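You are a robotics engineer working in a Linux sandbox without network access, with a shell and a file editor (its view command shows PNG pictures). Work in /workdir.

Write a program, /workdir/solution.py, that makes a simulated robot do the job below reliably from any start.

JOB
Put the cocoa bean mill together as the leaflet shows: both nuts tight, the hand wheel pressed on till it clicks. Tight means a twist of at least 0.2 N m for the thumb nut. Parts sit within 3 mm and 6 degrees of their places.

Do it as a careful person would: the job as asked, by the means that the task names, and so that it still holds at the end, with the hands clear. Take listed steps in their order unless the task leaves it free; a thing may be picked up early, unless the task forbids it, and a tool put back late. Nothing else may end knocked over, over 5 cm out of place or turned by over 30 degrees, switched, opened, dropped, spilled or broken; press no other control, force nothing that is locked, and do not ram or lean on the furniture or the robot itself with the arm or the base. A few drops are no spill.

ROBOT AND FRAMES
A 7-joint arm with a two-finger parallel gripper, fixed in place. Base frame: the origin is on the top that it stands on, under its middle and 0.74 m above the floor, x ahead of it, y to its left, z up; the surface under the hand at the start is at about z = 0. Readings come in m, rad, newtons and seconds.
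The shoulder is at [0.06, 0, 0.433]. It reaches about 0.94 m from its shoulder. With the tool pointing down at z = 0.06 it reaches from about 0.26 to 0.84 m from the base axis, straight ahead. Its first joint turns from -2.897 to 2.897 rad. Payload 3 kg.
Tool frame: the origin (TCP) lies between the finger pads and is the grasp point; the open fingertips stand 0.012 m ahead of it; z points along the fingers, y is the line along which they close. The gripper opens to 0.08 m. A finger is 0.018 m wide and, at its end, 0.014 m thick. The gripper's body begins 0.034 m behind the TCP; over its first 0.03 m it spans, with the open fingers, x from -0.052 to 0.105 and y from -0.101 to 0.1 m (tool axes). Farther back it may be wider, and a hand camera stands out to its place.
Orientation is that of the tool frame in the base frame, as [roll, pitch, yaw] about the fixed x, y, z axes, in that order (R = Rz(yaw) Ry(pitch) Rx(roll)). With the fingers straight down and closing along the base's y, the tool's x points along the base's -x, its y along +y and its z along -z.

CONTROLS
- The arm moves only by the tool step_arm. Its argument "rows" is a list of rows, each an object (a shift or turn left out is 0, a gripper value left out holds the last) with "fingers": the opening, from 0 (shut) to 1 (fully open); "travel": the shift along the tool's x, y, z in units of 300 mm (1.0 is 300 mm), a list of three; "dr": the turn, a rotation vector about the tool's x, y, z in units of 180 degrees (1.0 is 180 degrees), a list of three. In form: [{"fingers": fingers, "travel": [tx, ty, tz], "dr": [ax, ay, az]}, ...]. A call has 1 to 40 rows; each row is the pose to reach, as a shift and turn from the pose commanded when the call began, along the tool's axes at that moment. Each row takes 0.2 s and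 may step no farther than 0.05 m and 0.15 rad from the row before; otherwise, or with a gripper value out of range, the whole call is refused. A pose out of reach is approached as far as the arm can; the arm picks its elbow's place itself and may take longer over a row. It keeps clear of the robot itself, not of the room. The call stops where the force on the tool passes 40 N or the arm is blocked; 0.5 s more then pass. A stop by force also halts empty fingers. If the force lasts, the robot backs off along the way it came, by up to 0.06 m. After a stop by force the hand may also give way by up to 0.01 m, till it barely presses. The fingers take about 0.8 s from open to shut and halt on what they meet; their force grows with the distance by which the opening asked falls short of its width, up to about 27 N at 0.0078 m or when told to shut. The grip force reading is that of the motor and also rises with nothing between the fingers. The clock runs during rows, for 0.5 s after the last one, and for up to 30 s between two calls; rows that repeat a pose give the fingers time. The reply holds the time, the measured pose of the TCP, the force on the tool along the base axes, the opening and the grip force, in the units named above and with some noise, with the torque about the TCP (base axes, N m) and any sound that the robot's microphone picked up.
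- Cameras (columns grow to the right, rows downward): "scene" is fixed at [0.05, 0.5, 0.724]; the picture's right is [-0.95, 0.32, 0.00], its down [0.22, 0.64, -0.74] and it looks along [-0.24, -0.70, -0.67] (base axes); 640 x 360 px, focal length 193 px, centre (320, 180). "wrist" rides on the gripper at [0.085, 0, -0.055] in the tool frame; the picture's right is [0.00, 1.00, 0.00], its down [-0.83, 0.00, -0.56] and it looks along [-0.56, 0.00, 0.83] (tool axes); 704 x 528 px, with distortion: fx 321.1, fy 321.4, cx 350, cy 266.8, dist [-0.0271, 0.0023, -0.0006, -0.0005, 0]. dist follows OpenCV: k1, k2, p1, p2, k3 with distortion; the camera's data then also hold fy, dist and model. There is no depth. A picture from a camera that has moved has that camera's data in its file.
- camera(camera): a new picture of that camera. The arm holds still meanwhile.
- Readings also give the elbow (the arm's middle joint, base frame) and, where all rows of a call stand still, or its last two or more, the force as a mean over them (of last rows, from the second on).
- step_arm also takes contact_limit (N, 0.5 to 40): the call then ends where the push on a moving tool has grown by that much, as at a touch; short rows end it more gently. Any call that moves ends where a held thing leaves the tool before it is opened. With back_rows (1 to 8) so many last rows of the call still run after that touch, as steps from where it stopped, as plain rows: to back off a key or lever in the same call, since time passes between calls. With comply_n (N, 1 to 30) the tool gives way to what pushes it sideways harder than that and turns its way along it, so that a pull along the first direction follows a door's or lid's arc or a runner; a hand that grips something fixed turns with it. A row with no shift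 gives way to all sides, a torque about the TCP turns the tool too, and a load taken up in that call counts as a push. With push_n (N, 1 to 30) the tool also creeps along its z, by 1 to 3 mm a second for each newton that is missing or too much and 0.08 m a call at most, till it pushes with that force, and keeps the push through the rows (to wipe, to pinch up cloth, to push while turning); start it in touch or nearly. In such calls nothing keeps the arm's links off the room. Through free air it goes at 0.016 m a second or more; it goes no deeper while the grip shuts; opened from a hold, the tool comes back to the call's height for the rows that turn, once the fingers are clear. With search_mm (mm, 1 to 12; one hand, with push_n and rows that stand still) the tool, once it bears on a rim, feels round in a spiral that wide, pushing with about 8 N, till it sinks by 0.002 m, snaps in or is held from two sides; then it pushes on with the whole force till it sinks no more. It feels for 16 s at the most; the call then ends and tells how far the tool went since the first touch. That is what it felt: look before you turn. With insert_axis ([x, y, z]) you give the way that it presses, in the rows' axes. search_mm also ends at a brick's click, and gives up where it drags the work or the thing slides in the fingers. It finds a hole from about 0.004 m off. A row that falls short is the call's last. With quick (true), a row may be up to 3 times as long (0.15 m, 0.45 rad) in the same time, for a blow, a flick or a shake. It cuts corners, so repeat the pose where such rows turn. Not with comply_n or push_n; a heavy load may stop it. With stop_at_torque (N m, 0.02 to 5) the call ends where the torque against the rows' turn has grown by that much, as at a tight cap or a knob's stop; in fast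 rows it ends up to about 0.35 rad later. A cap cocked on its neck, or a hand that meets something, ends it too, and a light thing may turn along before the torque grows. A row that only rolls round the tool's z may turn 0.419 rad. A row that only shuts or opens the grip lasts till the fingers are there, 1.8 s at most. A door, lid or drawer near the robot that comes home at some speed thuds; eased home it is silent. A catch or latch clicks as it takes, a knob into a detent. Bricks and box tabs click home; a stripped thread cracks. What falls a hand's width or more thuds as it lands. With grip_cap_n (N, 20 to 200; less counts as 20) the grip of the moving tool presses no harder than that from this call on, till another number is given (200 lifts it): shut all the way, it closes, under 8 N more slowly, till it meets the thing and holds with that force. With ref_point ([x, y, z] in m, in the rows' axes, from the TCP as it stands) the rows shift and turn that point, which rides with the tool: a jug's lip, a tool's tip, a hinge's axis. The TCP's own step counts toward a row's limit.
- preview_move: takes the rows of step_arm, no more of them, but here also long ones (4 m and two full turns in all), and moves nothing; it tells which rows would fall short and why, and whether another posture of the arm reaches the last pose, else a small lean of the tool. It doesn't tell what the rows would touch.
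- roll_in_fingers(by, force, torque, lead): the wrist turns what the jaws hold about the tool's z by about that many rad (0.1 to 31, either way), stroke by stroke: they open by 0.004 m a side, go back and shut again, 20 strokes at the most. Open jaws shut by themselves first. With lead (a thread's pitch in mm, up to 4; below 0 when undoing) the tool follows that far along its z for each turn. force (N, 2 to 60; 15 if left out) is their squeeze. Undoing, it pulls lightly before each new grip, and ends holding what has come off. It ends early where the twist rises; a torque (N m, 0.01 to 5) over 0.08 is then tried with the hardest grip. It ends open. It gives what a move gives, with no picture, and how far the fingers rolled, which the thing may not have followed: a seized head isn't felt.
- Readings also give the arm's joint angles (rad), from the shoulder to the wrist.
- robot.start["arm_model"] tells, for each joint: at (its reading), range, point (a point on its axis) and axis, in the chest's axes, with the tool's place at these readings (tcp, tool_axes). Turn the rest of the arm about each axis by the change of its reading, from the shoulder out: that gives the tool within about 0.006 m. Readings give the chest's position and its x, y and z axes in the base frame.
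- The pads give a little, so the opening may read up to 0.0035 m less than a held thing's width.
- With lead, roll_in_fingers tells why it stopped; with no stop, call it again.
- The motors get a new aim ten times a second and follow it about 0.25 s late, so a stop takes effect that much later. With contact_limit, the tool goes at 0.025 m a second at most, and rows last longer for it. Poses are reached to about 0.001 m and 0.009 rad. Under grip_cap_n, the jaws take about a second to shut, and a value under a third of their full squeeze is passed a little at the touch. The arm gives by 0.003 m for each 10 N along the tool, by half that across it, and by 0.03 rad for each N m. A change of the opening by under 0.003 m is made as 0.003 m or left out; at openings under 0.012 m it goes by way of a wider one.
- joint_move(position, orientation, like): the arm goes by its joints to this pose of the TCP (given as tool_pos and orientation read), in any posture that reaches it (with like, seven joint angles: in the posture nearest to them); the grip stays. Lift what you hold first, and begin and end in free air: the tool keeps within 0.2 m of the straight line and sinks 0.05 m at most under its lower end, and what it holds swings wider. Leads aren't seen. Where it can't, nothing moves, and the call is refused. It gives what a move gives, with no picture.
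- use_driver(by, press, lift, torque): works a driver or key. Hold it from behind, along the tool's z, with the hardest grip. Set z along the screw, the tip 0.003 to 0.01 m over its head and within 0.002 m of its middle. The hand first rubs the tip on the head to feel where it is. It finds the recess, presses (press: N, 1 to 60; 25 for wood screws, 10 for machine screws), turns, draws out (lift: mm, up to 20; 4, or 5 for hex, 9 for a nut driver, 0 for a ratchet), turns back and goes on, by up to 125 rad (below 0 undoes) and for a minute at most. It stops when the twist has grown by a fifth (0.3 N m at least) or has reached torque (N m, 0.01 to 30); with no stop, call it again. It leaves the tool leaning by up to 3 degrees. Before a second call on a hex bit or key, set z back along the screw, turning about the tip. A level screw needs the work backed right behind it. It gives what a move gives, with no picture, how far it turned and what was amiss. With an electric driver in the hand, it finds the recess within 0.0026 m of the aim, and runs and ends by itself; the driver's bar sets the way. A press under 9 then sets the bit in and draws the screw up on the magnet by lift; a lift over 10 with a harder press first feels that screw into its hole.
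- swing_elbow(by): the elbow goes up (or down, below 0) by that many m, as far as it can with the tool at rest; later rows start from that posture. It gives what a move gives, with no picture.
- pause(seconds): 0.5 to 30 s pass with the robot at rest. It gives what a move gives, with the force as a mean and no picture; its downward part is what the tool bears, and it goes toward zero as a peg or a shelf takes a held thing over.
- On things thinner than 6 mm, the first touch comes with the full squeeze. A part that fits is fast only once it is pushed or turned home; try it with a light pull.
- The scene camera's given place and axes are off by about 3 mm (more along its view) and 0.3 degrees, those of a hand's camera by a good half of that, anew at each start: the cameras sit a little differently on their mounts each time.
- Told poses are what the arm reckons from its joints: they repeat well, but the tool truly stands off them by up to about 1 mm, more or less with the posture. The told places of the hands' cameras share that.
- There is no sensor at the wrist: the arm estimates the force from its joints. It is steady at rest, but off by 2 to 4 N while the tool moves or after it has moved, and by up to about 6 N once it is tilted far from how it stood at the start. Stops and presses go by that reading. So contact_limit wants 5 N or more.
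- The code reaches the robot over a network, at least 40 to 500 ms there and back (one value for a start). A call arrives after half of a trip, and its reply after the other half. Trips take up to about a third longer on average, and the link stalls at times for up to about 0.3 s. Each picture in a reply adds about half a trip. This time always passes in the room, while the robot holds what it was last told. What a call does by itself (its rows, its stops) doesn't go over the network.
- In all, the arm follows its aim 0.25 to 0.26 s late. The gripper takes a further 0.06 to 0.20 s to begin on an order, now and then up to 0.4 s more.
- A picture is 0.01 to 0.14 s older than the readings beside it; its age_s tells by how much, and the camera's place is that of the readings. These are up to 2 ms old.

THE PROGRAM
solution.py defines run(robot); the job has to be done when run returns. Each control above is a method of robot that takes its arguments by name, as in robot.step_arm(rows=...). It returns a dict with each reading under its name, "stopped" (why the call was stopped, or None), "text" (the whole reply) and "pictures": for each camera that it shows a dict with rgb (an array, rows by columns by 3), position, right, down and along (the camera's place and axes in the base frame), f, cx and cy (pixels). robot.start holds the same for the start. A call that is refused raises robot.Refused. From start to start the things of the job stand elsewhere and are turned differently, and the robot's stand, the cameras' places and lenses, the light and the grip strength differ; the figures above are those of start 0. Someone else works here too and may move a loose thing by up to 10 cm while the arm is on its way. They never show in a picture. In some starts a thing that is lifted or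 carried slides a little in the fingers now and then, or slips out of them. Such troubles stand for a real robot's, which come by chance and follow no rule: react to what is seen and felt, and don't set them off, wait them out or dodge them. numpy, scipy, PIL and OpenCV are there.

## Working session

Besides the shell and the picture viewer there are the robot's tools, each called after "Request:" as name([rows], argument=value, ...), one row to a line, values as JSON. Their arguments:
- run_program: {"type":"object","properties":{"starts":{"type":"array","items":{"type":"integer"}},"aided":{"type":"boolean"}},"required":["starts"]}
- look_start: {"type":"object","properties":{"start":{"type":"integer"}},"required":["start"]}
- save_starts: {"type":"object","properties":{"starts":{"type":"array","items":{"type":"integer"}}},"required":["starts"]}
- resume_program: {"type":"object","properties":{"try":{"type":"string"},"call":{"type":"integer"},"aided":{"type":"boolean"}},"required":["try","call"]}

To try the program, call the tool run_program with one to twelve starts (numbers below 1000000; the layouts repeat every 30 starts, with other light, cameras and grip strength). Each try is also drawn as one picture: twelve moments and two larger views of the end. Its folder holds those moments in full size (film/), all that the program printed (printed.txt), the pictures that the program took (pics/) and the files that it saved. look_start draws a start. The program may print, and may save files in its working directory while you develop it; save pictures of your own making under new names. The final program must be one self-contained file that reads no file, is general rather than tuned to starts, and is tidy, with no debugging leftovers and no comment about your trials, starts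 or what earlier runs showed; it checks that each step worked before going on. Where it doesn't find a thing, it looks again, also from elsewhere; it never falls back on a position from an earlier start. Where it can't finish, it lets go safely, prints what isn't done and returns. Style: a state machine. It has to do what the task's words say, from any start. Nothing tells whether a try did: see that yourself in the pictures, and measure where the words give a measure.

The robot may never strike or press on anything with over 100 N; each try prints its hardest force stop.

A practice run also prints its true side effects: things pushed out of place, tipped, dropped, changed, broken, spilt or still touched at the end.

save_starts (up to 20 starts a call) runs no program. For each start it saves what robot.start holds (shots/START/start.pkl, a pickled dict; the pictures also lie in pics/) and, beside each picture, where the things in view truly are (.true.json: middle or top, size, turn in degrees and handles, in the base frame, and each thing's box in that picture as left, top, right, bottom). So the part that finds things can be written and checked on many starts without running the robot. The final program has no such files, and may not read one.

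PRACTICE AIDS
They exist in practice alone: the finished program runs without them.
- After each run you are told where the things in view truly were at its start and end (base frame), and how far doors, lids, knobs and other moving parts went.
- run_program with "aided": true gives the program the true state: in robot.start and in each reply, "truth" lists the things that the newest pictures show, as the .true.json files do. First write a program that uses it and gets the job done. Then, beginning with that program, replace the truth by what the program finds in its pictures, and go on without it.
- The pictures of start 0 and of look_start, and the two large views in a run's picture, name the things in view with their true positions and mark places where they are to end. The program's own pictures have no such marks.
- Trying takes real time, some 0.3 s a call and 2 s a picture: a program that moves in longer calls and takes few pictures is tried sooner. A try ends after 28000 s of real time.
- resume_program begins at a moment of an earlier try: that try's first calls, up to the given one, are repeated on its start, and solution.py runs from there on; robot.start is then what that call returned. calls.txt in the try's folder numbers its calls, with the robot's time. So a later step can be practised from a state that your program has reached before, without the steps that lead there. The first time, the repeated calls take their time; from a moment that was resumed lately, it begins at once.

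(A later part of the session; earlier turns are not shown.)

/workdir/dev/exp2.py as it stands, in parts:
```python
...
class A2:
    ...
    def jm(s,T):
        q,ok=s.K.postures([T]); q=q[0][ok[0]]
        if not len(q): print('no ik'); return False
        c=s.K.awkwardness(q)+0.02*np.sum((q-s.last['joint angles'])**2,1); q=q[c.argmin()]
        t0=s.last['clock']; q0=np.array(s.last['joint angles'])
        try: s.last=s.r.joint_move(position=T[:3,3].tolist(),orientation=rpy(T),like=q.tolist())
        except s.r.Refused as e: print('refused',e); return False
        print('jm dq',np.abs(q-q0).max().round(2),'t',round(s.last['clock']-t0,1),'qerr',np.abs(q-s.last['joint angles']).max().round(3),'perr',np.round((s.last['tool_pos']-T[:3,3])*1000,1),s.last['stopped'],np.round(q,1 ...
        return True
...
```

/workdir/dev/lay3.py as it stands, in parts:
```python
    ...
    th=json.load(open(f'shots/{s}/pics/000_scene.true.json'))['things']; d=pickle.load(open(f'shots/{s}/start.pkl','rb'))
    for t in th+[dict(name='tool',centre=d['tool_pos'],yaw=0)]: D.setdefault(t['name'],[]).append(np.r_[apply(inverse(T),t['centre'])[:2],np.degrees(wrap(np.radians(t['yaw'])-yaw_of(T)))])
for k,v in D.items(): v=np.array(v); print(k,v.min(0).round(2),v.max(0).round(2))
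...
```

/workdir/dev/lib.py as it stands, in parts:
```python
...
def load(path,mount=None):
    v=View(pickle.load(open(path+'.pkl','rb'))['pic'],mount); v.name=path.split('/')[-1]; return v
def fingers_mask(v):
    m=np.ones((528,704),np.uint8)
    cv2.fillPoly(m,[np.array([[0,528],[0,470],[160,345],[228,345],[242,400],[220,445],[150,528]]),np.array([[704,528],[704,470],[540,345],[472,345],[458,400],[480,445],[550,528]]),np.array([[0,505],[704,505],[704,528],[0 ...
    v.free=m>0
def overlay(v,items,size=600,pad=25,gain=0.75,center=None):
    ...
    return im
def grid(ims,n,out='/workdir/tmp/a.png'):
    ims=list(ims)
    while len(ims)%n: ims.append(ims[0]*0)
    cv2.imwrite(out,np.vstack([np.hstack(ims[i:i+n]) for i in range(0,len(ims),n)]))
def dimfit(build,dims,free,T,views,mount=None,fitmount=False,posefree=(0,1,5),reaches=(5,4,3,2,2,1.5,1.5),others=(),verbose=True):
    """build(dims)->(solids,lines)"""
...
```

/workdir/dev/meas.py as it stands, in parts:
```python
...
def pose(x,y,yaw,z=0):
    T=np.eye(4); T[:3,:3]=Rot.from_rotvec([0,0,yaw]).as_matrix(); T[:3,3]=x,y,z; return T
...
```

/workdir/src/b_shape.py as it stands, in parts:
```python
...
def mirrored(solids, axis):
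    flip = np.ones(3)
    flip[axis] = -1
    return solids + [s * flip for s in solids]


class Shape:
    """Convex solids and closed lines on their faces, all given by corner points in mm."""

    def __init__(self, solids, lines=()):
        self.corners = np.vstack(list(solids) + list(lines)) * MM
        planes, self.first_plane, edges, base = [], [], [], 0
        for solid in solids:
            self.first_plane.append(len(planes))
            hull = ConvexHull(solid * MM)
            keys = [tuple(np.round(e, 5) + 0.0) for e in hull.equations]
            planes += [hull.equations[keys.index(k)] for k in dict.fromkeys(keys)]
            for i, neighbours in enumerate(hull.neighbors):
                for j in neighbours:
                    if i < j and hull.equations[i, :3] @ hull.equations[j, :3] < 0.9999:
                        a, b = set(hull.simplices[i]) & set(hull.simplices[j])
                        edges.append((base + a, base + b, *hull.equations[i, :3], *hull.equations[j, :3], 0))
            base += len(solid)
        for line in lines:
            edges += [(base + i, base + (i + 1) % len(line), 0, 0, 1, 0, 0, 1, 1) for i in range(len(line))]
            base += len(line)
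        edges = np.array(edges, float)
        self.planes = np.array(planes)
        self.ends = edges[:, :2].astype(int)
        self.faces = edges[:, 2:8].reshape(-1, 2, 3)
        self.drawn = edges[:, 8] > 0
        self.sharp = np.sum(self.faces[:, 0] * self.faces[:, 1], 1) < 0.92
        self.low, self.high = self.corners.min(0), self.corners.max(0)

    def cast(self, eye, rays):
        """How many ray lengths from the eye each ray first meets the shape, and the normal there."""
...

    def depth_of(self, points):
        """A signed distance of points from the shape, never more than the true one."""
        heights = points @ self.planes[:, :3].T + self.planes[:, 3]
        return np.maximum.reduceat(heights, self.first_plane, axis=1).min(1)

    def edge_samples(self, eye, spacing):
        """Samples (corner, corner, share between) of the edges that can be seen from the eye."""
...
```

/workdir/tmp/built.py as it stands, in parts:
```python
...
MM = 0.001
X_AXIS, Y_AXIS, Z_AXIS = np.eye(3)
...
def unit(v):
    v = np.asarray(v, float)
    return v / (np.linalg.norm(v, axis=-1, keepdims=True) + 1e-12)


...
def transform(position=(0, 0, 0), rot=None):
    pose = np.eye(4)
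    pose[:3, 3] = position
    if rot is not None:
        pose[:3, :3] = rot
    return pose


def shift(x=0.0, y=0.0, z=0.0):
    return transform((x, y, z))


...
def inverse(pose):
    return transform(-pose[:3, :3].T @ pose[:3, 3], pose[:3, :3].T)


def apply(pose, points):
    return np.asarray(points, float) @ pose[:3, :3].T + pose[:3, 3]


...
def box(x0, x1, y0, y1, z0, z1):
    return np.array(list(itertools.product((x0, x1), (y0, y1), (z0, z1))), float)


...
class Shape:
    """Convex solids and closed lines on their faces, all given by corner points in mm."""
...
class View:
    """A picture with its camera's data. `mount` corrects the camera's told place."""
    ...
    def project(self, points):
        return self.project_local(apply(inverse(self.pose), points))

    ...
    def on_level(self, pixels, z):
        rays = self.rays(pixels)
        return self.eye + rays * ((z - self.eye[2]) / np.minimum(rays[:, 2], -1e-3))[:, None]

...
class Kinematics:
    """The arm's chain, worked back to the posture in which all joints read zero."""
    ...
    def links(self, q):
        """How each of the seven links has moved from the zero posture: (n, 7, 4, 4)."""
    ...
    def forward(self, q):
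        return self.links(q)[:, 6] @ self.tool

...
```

```bash
cd /workdir && cat runs/009_start10/printed.txt | tail -30; cat > dev/o3.py <<'EOF'
from lib import *
d='runs/009_start10/'
ims=[]
for k in range(3):
    D=pickle.load(open(d+'hand%d.pkl'%k,'rb')); v=View(D['pic']); L=D['last']
    T=transform(L['tool_pos'],Rotation.from_euler('xyz',L['orientation']).as_matrix())
    e=apply(inverse(T),v.eye); ax=0 if abs(e[1])>abs(e[0]) else 1
    a=np.arange(-0.15,0.15,0.0005); b=np.arange(-0.27,0.03,0.0005); A,B=np.meshgrid(a,b); P=np.zeros(A.shape+(3,)); P[...,ax]=A; P[...,2]=B
    uv=v.project(apply(T,P)).astype(np.float32); im=cv2.remap(v.rgb[...,::-1].copy(),uv[...,0],uv[...,1],cv2.INTER_CUBIC)
    o=im.copy()
    for g in range(-14,15,2): i=int((g*0.01+0.15)/0.0005); cv2.line(o,(i,0),(i,600),(200,200,0),1); cv2.putText(im,str(g),(i,10),0,0.35,(0,0,255))
    for g in range(-26,3,2): i=int((g*0.01+0.27)/0.0005); cv2.line(o,(0,i),(600,i),(200,200,0),1); cv2.putText(im,str(g),(0,i),0,0.35,(0,0,255))
    im=cv2.addWeighted(im,0.7,o,0.3,0)
    ims.append(im); print(e)
row1=np.hstack(ims)
def L(n): return cv2.resize(load(d+n).rgb[...,::-1],(600,450))
cv2.imwrite('tmp/a.png',np.vstack([row1,np.hstack([L('fing100'),L('fing50'),L('fing0')])]))
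EOF
python3 dev/o3.py
```

```text
0.9999999999999986
jm dq 3.31 t 5.2 qerr 0.037 perr [-0.1  0.1 -0.3] None [-1.  -0.6  0.   2.8 -1.3  0.7 -2.8]
jm dq 1.57 t 3.0 qerr 0.017 perr [ 0.2  0.3 -0.2] None [-1.  -0.6  0.   2.8 -1.3  0.7 -1.3]
jm dq 3.13 t 5.2 qerr 0.011 perr [0.3 0.2 0.1] None [-1.1 -0.6  0.1  2.8 -1.3  0.6  1.9]
jm dq 1.64 t 3.1 qerr 0.074 perr [-0.3  0.9  0.2] None [ 0.2 -0.1  0.   2.5  0.   0.7  0.2]
jm 16.5 [-0.3  0.9  0.2] [3.14, 0.002, -3.141] [-0.8, 2.8, 0.5] 0.08 0.2
pause 18.1 [0.  0.3 0.5] [3.14, 0.002, 3.14] [-0.8, 2.8, 0.6] 0.08 0.1
pause 19.7 [0.  0.3 0.5] [3.14, 0.002, 3.14] [-0.8, 2.9, 0.6] 0.08 0.1
[0, 0, 30] 20.5 [ -0.5  -0.4 -30. ] [3.14, 0.002, 3.14] [-0.3, 2.9, 0.0] 0.08 0.0
   pause 21.6 [ -0.6  -0.4 -29.8] [3.14, 0.002, 3.14] [-0.3, 2.9, -0.1] 0.08 0.0
[0.5, 0, 0] 22.4 [ -0.6  -0.4 -29.8] [3.14, 0.002, 3.14] [-0.3, 2.9, -0.1] 0.08 0.0
[0.5, 0, 0] 23.2 [ -0.6  -0.4 -29.8] [3.14, 0.002, 3.14] [-0.3, 3.0, -0.2] 0.08 0.0
[-0.5, 0, 0] 24.0 [ -0.6  -0.4 -29.8] [3.14, 0.002, 3.14] [-0.3, 3.0, -0.2] 0.08 0.1
[-0.5, 0, 0] 24.8 [ -0.6  -0.4 -29.8] [3.14, 0.002, 3.14] [-0.4, 2.9, -0.2] 0.08 0.1
[0, 0.3, 0] 25.6 [ -0.6  -0.5 -29.8] [3.14, 0.002, 3.14] [-0.3, 2.9, -0.2] 0.08 0.0
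[0, 0.3, 0] 26.4 [ -0.3   0.8 -30. ] [3.14, 0.002, 3.14] [-0.1, 3.2, 0.0] 0.08 0.1
[0, -0.3, 0] 27.2 [ -0.3   0.7 -30. ] [3.14, 0.002, 3.14] [0.0, 3.2, 0.0] 0.08 0.0
[0, -0.3, 0] 28.0 [ -0.7  -0.1 -30.1] [3.14, 0.002, 3.14] [-0.1, 3.0, 0.2] 0.08 0.1
[0, 0, -30] 28.8 [-0.1  0.1  0. ] [3.14, 0.002, 3.14] [-0.9, 1.9, -1.6] 0.08 0.0
   pause 29.8 [ 0.1  0.1 -0.4] [3.14, 0.002, 3.14] [-0.8, 1.8, -1.2] 0.08 0.1
[0, 0, 30] 30.6 [  0.   -0.3 -29.8] [3.14, 0.002, 3.14] [-1.7, 4.4, 0.9] 0.08 0.1
   pause 31.7 [ -0.2  -0.3 -29.9] [3.14, 0.002, 3.14] [-1.9, 4.3, 0.6] 0.08 0.2
[0, 0, -30] 32.5 [-0.1 -0.3  0.2] [3.14, 0.003, 3.14] [-0.5, 2.1, 1.4] 0.08 0.1
   pause 33.6 [-0.1 -0.4 -0.2] [3.14, 0.002, 3.14] [-0.6, 2.2, 1.4] 0.08 0.1
f 34.4 [ 0.  -0.4 -0.2] [3.14, 0.002, 3.14] [-0.5, 2.2, 1.5] 0.08 0.0
f 35.7 [ 0.  -0.4 -0.2] [3.14, 0.002, 3.14] [-0.5, 2.2, 1.5] 0.04 0.1
f 36.8 [-0.1 -0.4 -0.3] [3.14, 0.002, 3.14] [-0.5, 2.2, 1.5] 0.02 0.1
f 38.1 [-0.1 -0.4 -0.3] [3.14, 0.002, 3.14] [-0.4, 2.2, 1.5] 0.0 27.2
[ 0.0003  0.3002 -0.0606]
[ 0.3004  0.001  -0.0596]
[-0.3003 -0.0016 -0.0586]
```

View /workdir/tmp/a.png

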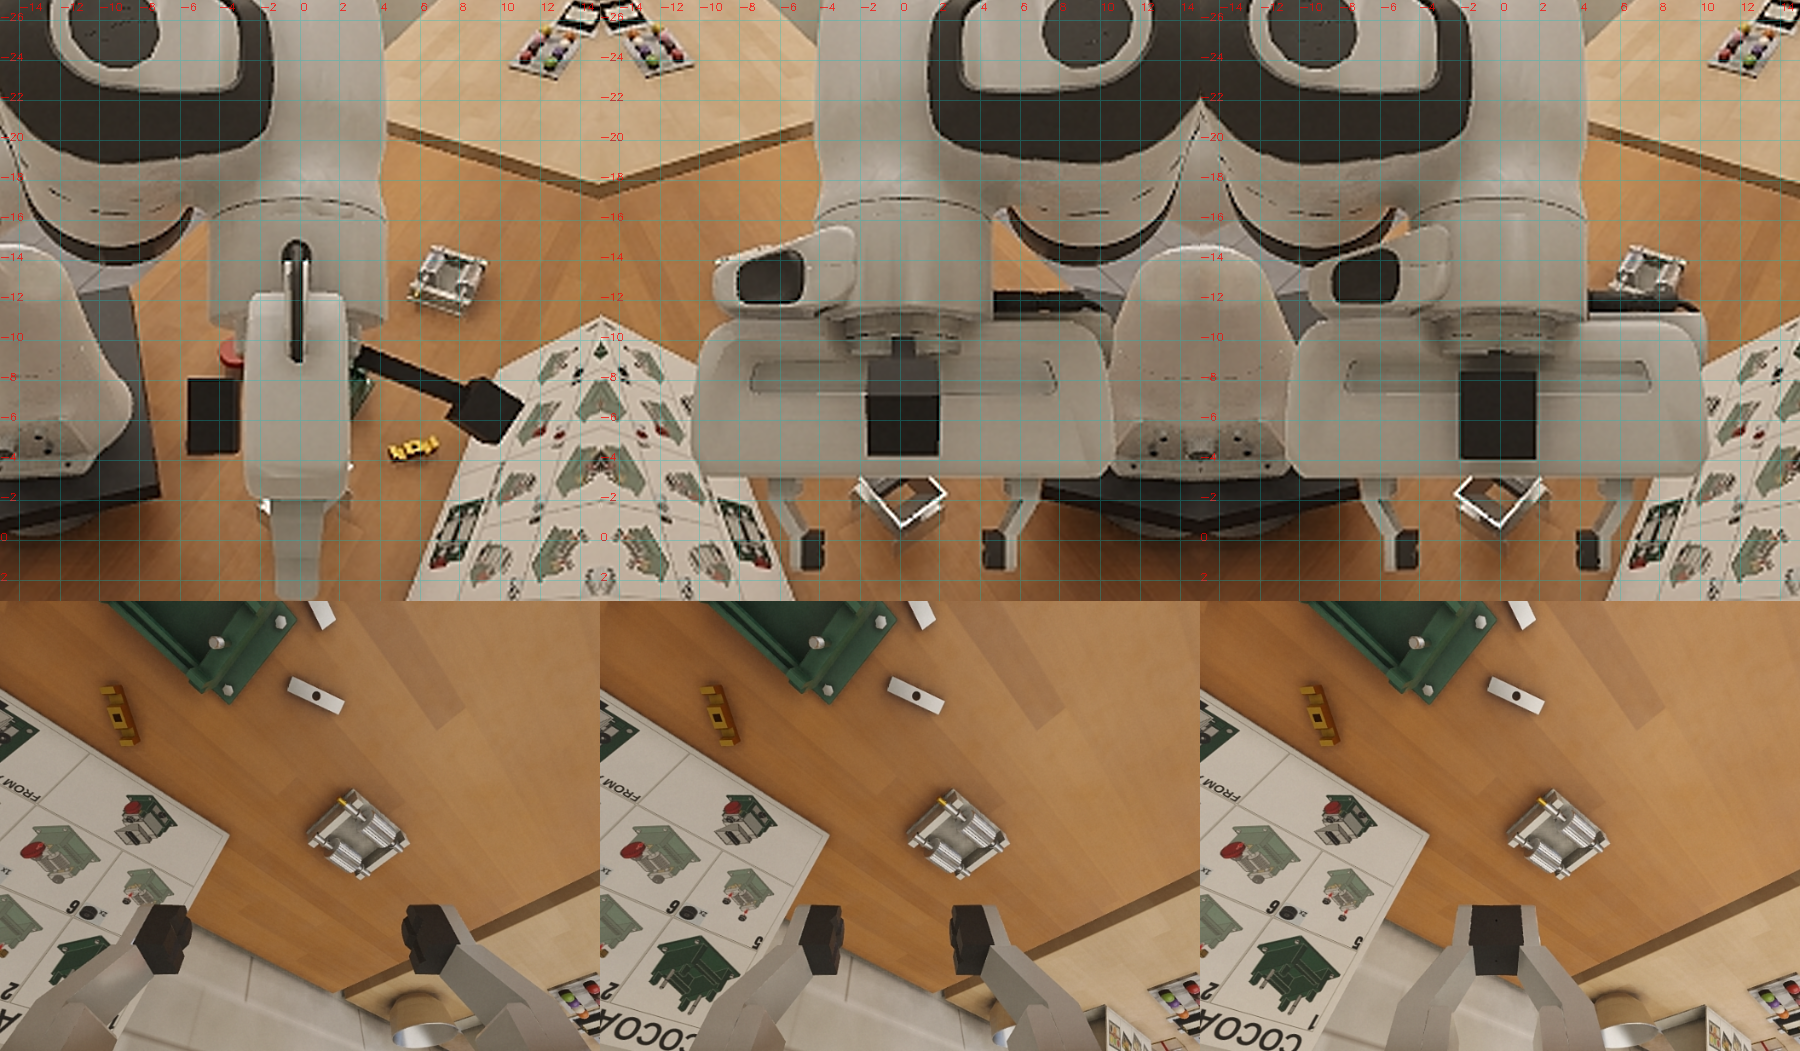

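```bash
cd /workdir && cat > dev/t1.py <<'EOF'
from lib import *
S=pickle.load(open('shots/10/start.pkl','rb'))
K=Kinematics(S); print(K.points,K.axes,K.tool,K.low,K.high,sep='\n')
for s in (0,5,10,13,20):
    S=pickle.load(open('shots/%d/start.pkl'%s,'rb')); print(s,S['chest position'],S['pictures']['scene']['position'], inverse(transform(S['tool_pos'],Rotation.from_euler('xyz',S['orientation']).as_matrix()))@View(S['pictures']['wrist']).told)
ims=[cv2.resize(load('runs/008_start10/stand%d'%k).rgb[...,::-1],None,fx=1.2,fy=1.2) for k in range(3)]
ims.append(cv2.resize(load('runs/009_start10/hand0').rgb[...,::-1],ims[0].shape[1::-1]))
grid(ims,2)
EOF
python3 dev/t1.py
```

```text
[[ 0.0599  0.0001  0.433 ]
 [ 0.0599  0.0001  0.433 ]
 [ 0.0599  0.0001  0.749 ]
 [ 0.1424  0.0001  0.7491]
 [ 0.0599  0.0001  1.1331]
 [ 0.0599  0.0001  1.1331]
 [-0.0281  0.0001  1.2401]]
[[ 0.      0.      1.    ]
 [-0.      1.      0.    ]
 [-0.      0.      1.    ]
 [ 0.0001  1.      0.    ]
 [ 0.     -0.      1.    ]
 [ 0.0001  1.      0.0001]
 [-0.0001 -0.0001  1.    ]]
[[ 1.      0.0003 -0.0001 -0.0282]
 [-0.0003  1.     -0.0001  0.0001]
 [ 0.0001  0.0001  1.      1.3401]
 [ 0.      0.      0.      1.    ]]
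[-2.8123 -1.6779 -2.8123  0.53   -2.8123 -0.526  -3.5977]
[2.8123 1.6779 2.8123 2.98   2.8123 3.0741 2.0269]
0 [0.0001, -0.0, 0.433] [0.05  0.5   0.724] [[ 0.     -0.827  -0.5622  0.085 ]
 [ 1.      0.0006 -0.0009  0.0003]
 [ 0.0011 -0.5622  0.827  -0.0534]
 [ 0.      0.      0.      1.    ]]
5 [-0.0, 0.0001, 0.4329] [-0.3772  1.7458  1.2997] [[-0.     -0.827  -0.5623  0.0848]
 [ 1.      0.0001 -0.0001  0.    ]
 [ 0.0002 -0.5623  0.827  -0.0535]
 [ 0.      0.      0.      1.    ]]
10 [-0.0001, 0.0001, 0.433] [ 0.22  -0.5    0.724] [[-0.0002 -0.8267 -0.5627  0.0849]
 [ 1.     -0.0008  0.0007 -0.0002]
 [-0.001  -0.5627  0.8267 -0.0535]
 [ 0.      0.      0.      1.    ]]
13 [0.0002, -0.0003, 0.4331] [-0.9148  1.9235  1.0644] [[-0.0004 -0.827  -0.5621  0.0848]
 [ 1.      0.0005 -0.0013 -0.0002]
 [ 0.0014 -0.5621  0.827  -0.0536]
 [ 0.      0.      0.      1.    ]]
20 [-0.0, -0.0, 0.4331] [1.0057 1.6196 1.1302] [[ 0.0011 -0.8265 -0.5629  0.0848]
 [ 1.      0.0014 -0.0001 -0.0003]
 [ 0.0009 -0.5629  0.8265 -0.0536]
 [ 0.      0.      0.      1.    ]]
```

View /workdir/tmp/a.png

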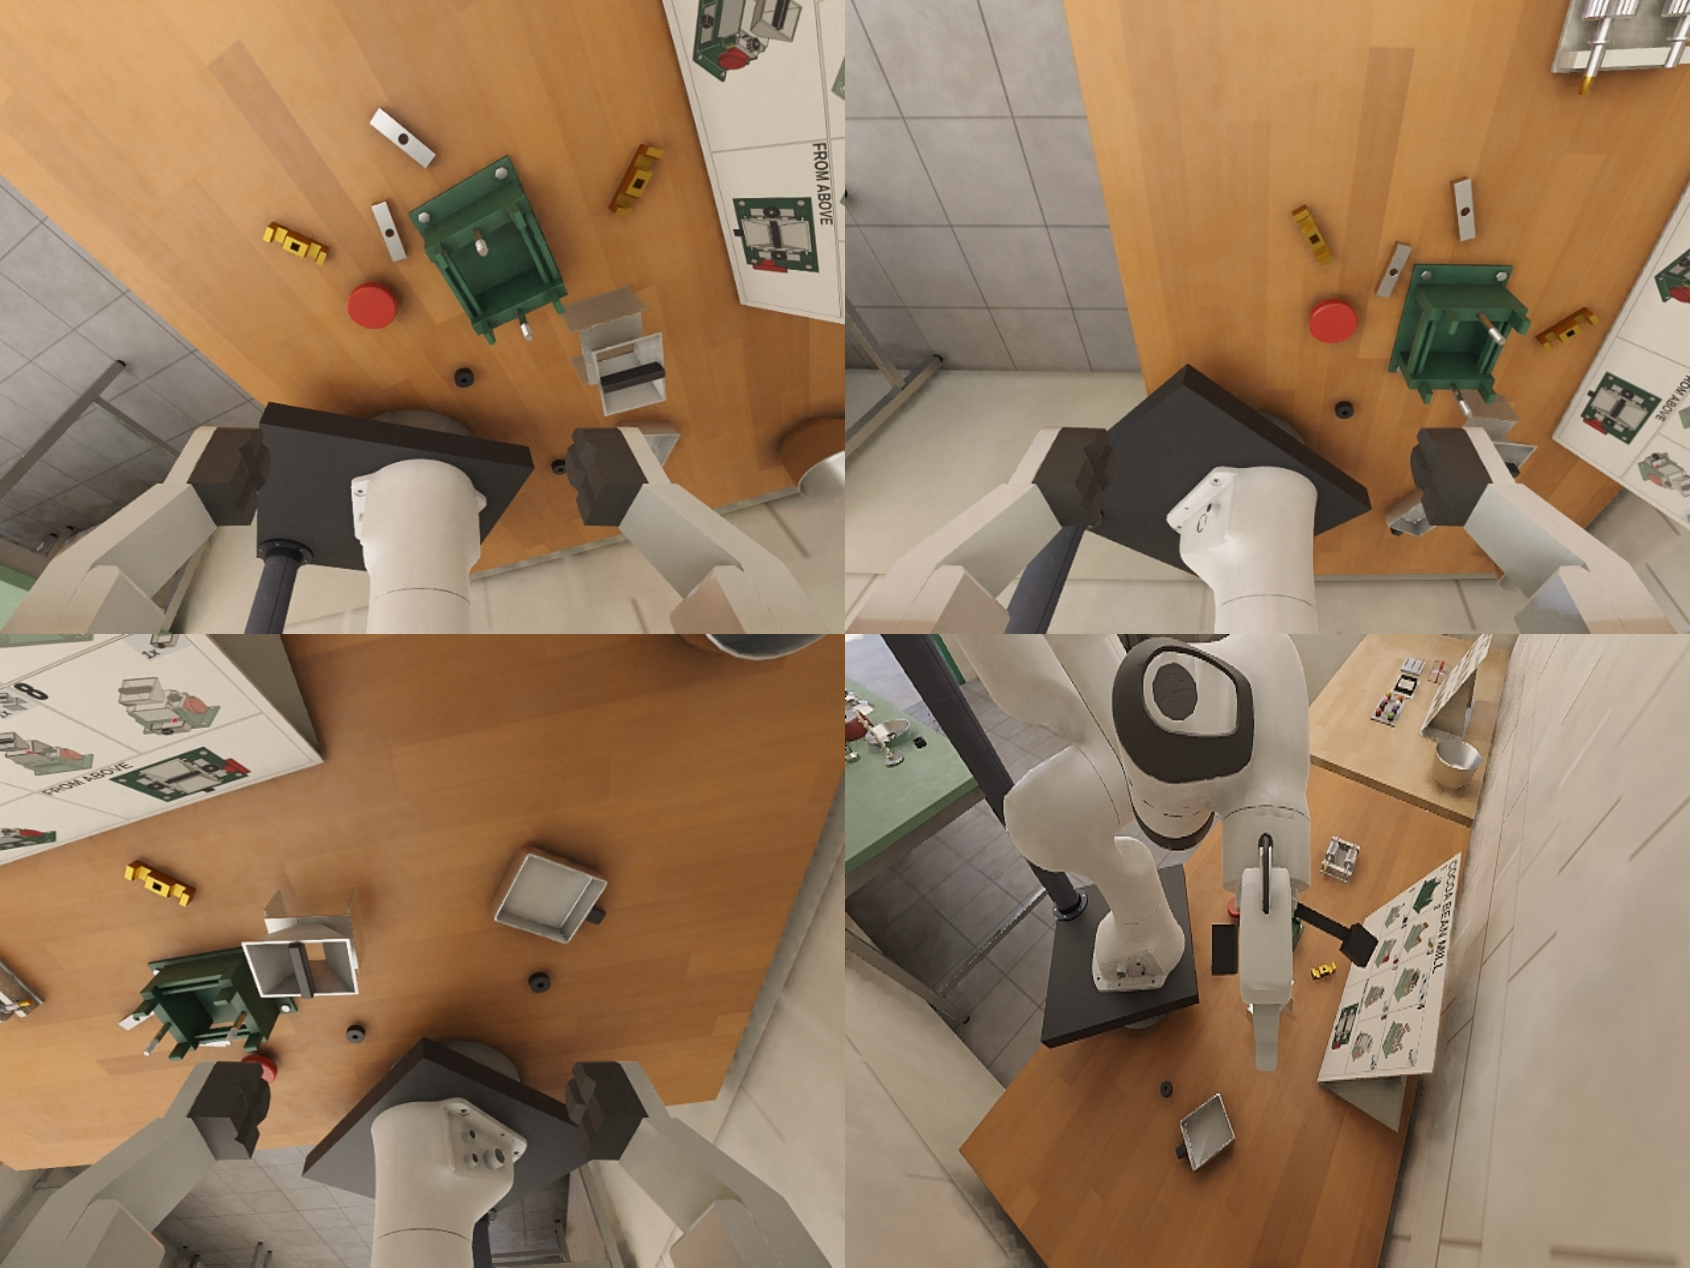

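```bash
cd /workdir && cat > dev/t1.py <<'EOF'
from lib import *
V=[load('runs/008_start10/stand%d'%k) for k in range(3)]
for v in V: fingers_mask(v)
sc=load('runs/009_start10/hand0')
s=640/845.
print(V[0].on_level(np.array([[262,417],[533,467]])/1.2,0.1),V[1].on_level((np.array([[1190,382],[1371,511]])-[845,0])/1.2,0.1),V[2].on_level((np.array([[423,1057],[303,1170]])-[0,634])/1.2,0.1))
print(sc.on_level((np.array([[1043,1040],[1198,995],[1185,868],[1070,905]])-[845,634])*[640/845,360/634],0.1))
print(V[0].on_level(np.array([[285,552],[258,552],[314,552]])/1.2,0.1))
print(V[0].on_level(np.array([[370,414],[420,409],[470,430]])/1.2,0.0),V[2].on_level((np.array([[450,1043],[490,1045],[522,1075]])-[0,634])/1.2,0.0),V[1].on_level((np.array([[1262,413],[1290,422],[1305,441]])-[845,0])/1.2,0.0))
d,T,m=dimfit(lambda d:([box(d['x0'],d['x1'],d['y0'],d['y1'],d['z0'],d['z1'])],[]),dict(x0=-200,x1=165,y0=-140,y1=220,z0=70,z1=100),['x0','x1','y0','y1','z0','z1'],np.eye(4),V+[sc],posefree=(),reaches=(12,10,8,6,4,3,2,2))
sh=Shape([box(d['x0'],d['x1'],d['y0'],d['y1'],d['z0'],d['z1'])])
grid([overlay(v,[(sh,np.eye(4))],size=500) for v in V+[sc]],4)
EOF
python3 dev/t1.py
```

```text
[[ 0.1559  0.2141  0.1   ]
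 [ 0.147  -0.128   0.1   ]] [[ 0.1515  0.2119  0.1   ]
 [ 0.1416 -0.136   0.1   ]] [[ 0.147  -0.1294  0.1   ]
 [ 0.1527  0.1968  0.1   ]]
[[-0.1953 -0.1302  0.1   ]
 [ 0.1469 -0.1344  0.1   ]
 [ 0.1508  0.1962  0.1   ]
 [-0.1692  0.1685  0.1   ]]
[[-0.1678  0.171   0.1   ]
 [-0.1802  0.2143  0.1   ]
 [-0.1548  0.1248  0.1   ]]
[[ 0.0815  0.0848 -0.    ]
 [ 0.1112  0.014  -0.    ]
 [ 0.0848 -0.074   0.    ]] [[ 0.0648 -0.0825  0.    ]
 [ 0.0119 -0.113   0.    ]
 [-0.0771 -0.0879  0.    ]] [[ 0.0957  0.0453  0.    ]
 [ 0.1126  0.0006  0.    ]
 [ 0.0995 -0.0503  0.    ]]
inl 0.34 rms 0.22 pose [0. 0. 0.] [0. 0. 0.] mount [0. 0. 0.] [0. 0. 0.] {'x0': -226.14, 'x1': 161.27, 'y0': -149.76, 'y1': 226.63, 'z0': 89.52, 'z1': 89.58}
```

View /workdir/tmp/a.png

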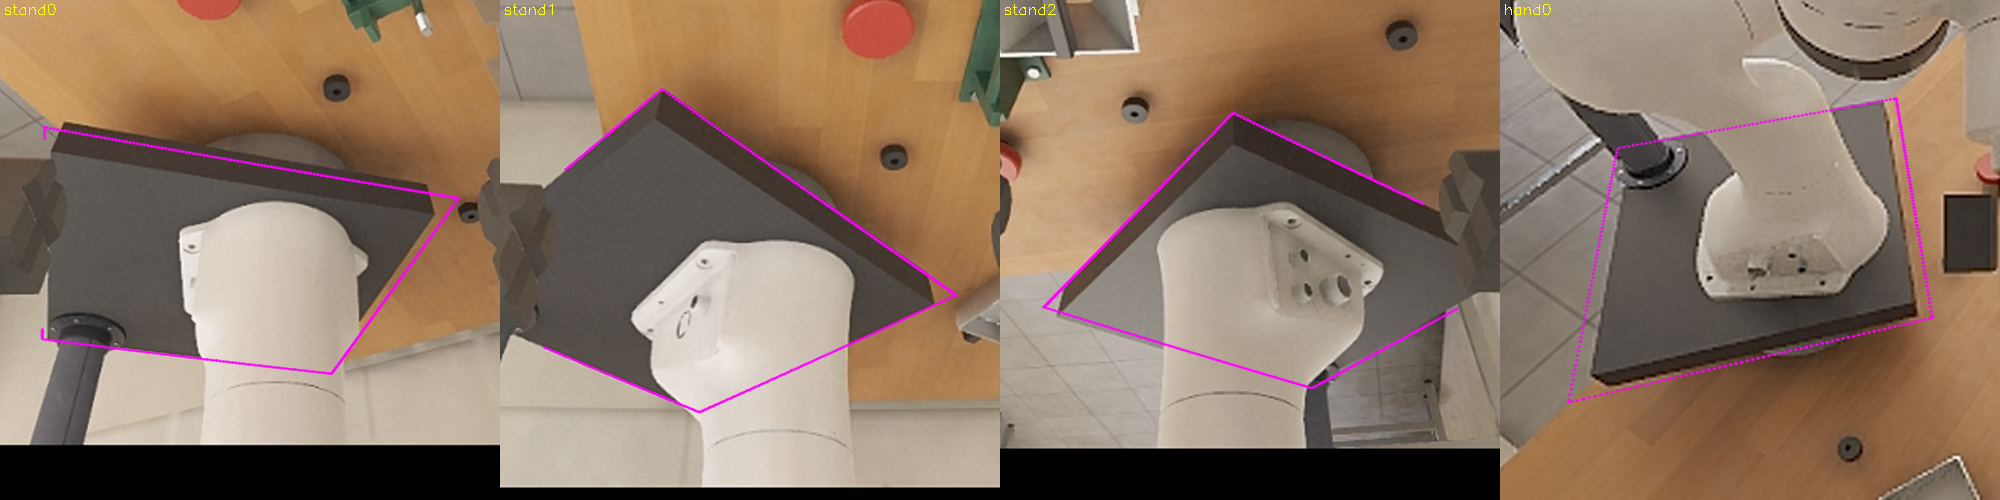

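```bash
cd /workdir && python3 - <<'EOF'
s=open('src/b_shape.py').read()
s=s.replace("""        self.low, self.high = self.corners.min(0), self.corners.max(0)
""","""        self.low, self.high = self.corners.min(0), self.corners.max(0)
        self.boxes = Boxes.around(solids)
""")
s=s.replace('''    def depth_of(self, points):
        """A signed distance of points from the shape, never more than the true one."""
        heights = points @ self.planes[:, :3].T + self.planes[:, 3]
        return np.maximum.reduceat(heights, self.first_plane, axis=1).min(1)

''','')
s=s.replace('''class Shape:
''','''class Boxes:
    """Boxes in any attitude, for telling how near things come to each other."""

    FAR = 0.04

    def __init__(self, poses, halves):
        self.poses, self.halves = poses, halves

    @staticmethod
    def around(solids):
        low, high = (np.array([end(s, axis=0) for s in solids]) * MM for end in (np.min, np.max))
        return Boxes(np.array([shift(*middle) for middle in (low + high) / 2]), (high - low) / 2)

    @staticmethod
    def joined(many):
        return Boxes(np.concatenate([b.poses for b in many]), np.concatenate([b.halves for b in many]))

    def moved(self, pose):
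        return Boxes(pose @ self.poses, self.halves)

    def distances(self, points):
        """From each point to each box: (points, boxes)."""
        rot = self.poses[:, :3, :3]
        local = np.tensordot(points, rot, (1, 1)) - np.einsum('ba,bak->bk', self.poses[:, :3, 3], rot)
        return np.linalg.norm(np.maximum(np.abs(local) - self.halves, 0), axis=2)

    def clearance(self, body, poses):
        """The least gap to these boxes of a body of boxes, at each of its poses; FAR at the most."""
        placed = (np.asarray(poses)[:, None] @ body.poses).reshape(-1, 4, 4)
        halves = np.tile(body.halves, (len(poses), 1))
        i, j = np.nonzero(self.distances(placed[:, :3, 3]) < np.linalg.norm(halves, axis=1)[:, None] + self.FAR)
        ours, theirs = self.poses[j, :3, :3].transpose(0, 2, 1), placed[i, :3, :3].transpose(0, 2, 1)
        crossed = np.cross(ours[:, :, None], theirs[:, None] + 1e-6 * np.array([1, 2, 3])).reshape(-1, 9, 3)
        axes = unit(np.concatenate([ours, theirs, crossed], 1))
        apart = np.abs(axes @ (placed[i, :3, 3] - self.poses[j, :3, 3])[..., None])
        apart -= np.abs(axes @ ours.transpose(0, 2, 1)) @ self.halves[j, :, None]
        apart -= np.abs(axes @ theirs.transpose(0, 2, 1)) @ halves[i, :, None]
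        least = np.full(len(poses), self.FAR)
        np.minimum.at(least, i // len(body.halves), apart.max(1)[:, 0])
        return least


class Shape:
''')
open('src/b_shape.py','w').write(s)
EOF
cat > src/g_body.py <<'EOF'
# --------------------------------------------------------------------------
# The robot's own body, in mm
# --------------------------------------------------------------------------

WIDEST = 0.08

# The gripper without its fingers, in the tool's axes, with 3 mm to spare.
HAND = Boxes.around([box(-24, 24, -105, 105, -55, -31.5), box(-34, 34, -106, 106, -108, -55),
                     box(-56, -29, -20, 20, -80, -38), box(63, 110, -19, 19, -83, -42),
                     box(25, 75, -11, 11, -99, -59), box(-25, 25, -97, 103, -159, -105)])

# Balls round the arm's links at the zero posture: link, x, y, z, radius.
ARM_BALLS = np.array([
    (2, 60, 0, 620, 70), (2, 70, 0, 700, 75), (3, 142, 45, 749, 75), (3, 142, -45, 749, 75), (3, 70, 0, 830, 75),
    (4, 60, 0, 900, 65), (4, 60, 45, 975, 55), (4, 60, 75, 1055, 50), (4, 60, 72, 1133, 68),
    (5, 60, 0, 1133, 62), (5, 16, 0, 1128, 62), (5, -28, 0, 1115, 60), (5, -28, 0, 1165, 54),
    (6, -28, 0, 1205, 54)], float)

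# The stand's plate, foot and pole, and the arm's column, in the base frame.
STAND = Boxes.around([box(-202, 152, -135, 215, 66, 102), box(-115, 115, -80, 80, 0, 66), box(-80, 80, -115, 115, 0, 66),
                      box(-205, -135, 135, 205, 100, 1400), box(-95, 135, -95, 95, 100, 330)])


def fingers(opening):
    inner = opening / MM / 2
    return mirrored([box(-9, 9, inner, inner + 14.5, -7, 12), box(-10.5, 10.5, inner + 3, inner + 26.5, -34, -7)], 1)
EOF
cat > dev/t1.py <<'EOF'
from lib import *
S=pickle.load(open('shots/10/start.pkl','rb')); K=Kinematics(S)
ims=[]
for k in range(3):
    D=pickle.load(open('runs/009_start10/hand%d.pkl'%k,'rb')); v=View(D['pic']); q=np.array(D['last']['joint angles']); L=K.links(q)[0]
    im=cv2.resize(v.rgb[...,::-1],None,fx=2,fy=2)
    for b in ARM_BALLS:
        c=apply(L[int(b[0])],b[1:4]*MM); d=unit(c-v.eye); a=unit(np.cross(d,Z_AXIS)); e=np.cross(d,a); t=np.linspace(0,6.3,60)
        P=v.project(c+b[4]*MM*(np.cos(t)[:,None]*a+np.sin(t)[:,None]*e))*2
        if (c-v.eye)@v.pose[:3,2]>0.1: cv2.polylines(im,[P.astype(np.int32)],True,(255,0,255),1)
    T=K.forward(q)[0]
    for B in (HAND.moved(T),Boxes.around(fingers(0.08)).moved(T),STAND):
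      for p,h in zip(B.poses,B.halves):
        C=apply(p,box(-1,1,-1,1,-1,1)*h); P=v.project(C)*2
        for i in range(8):
            for m in (1,2,4):
                if not i&m and abs(P).max()<3000: cv2.line(im,tuple(P[i].astype(int)),tuple(P[i|m].astype(int)),(255,255,0),1)
    ims.append(im[:,200:950])
grid(ims,3)
EOF
python3 dev/t1.py
```

```text
(no output)
```

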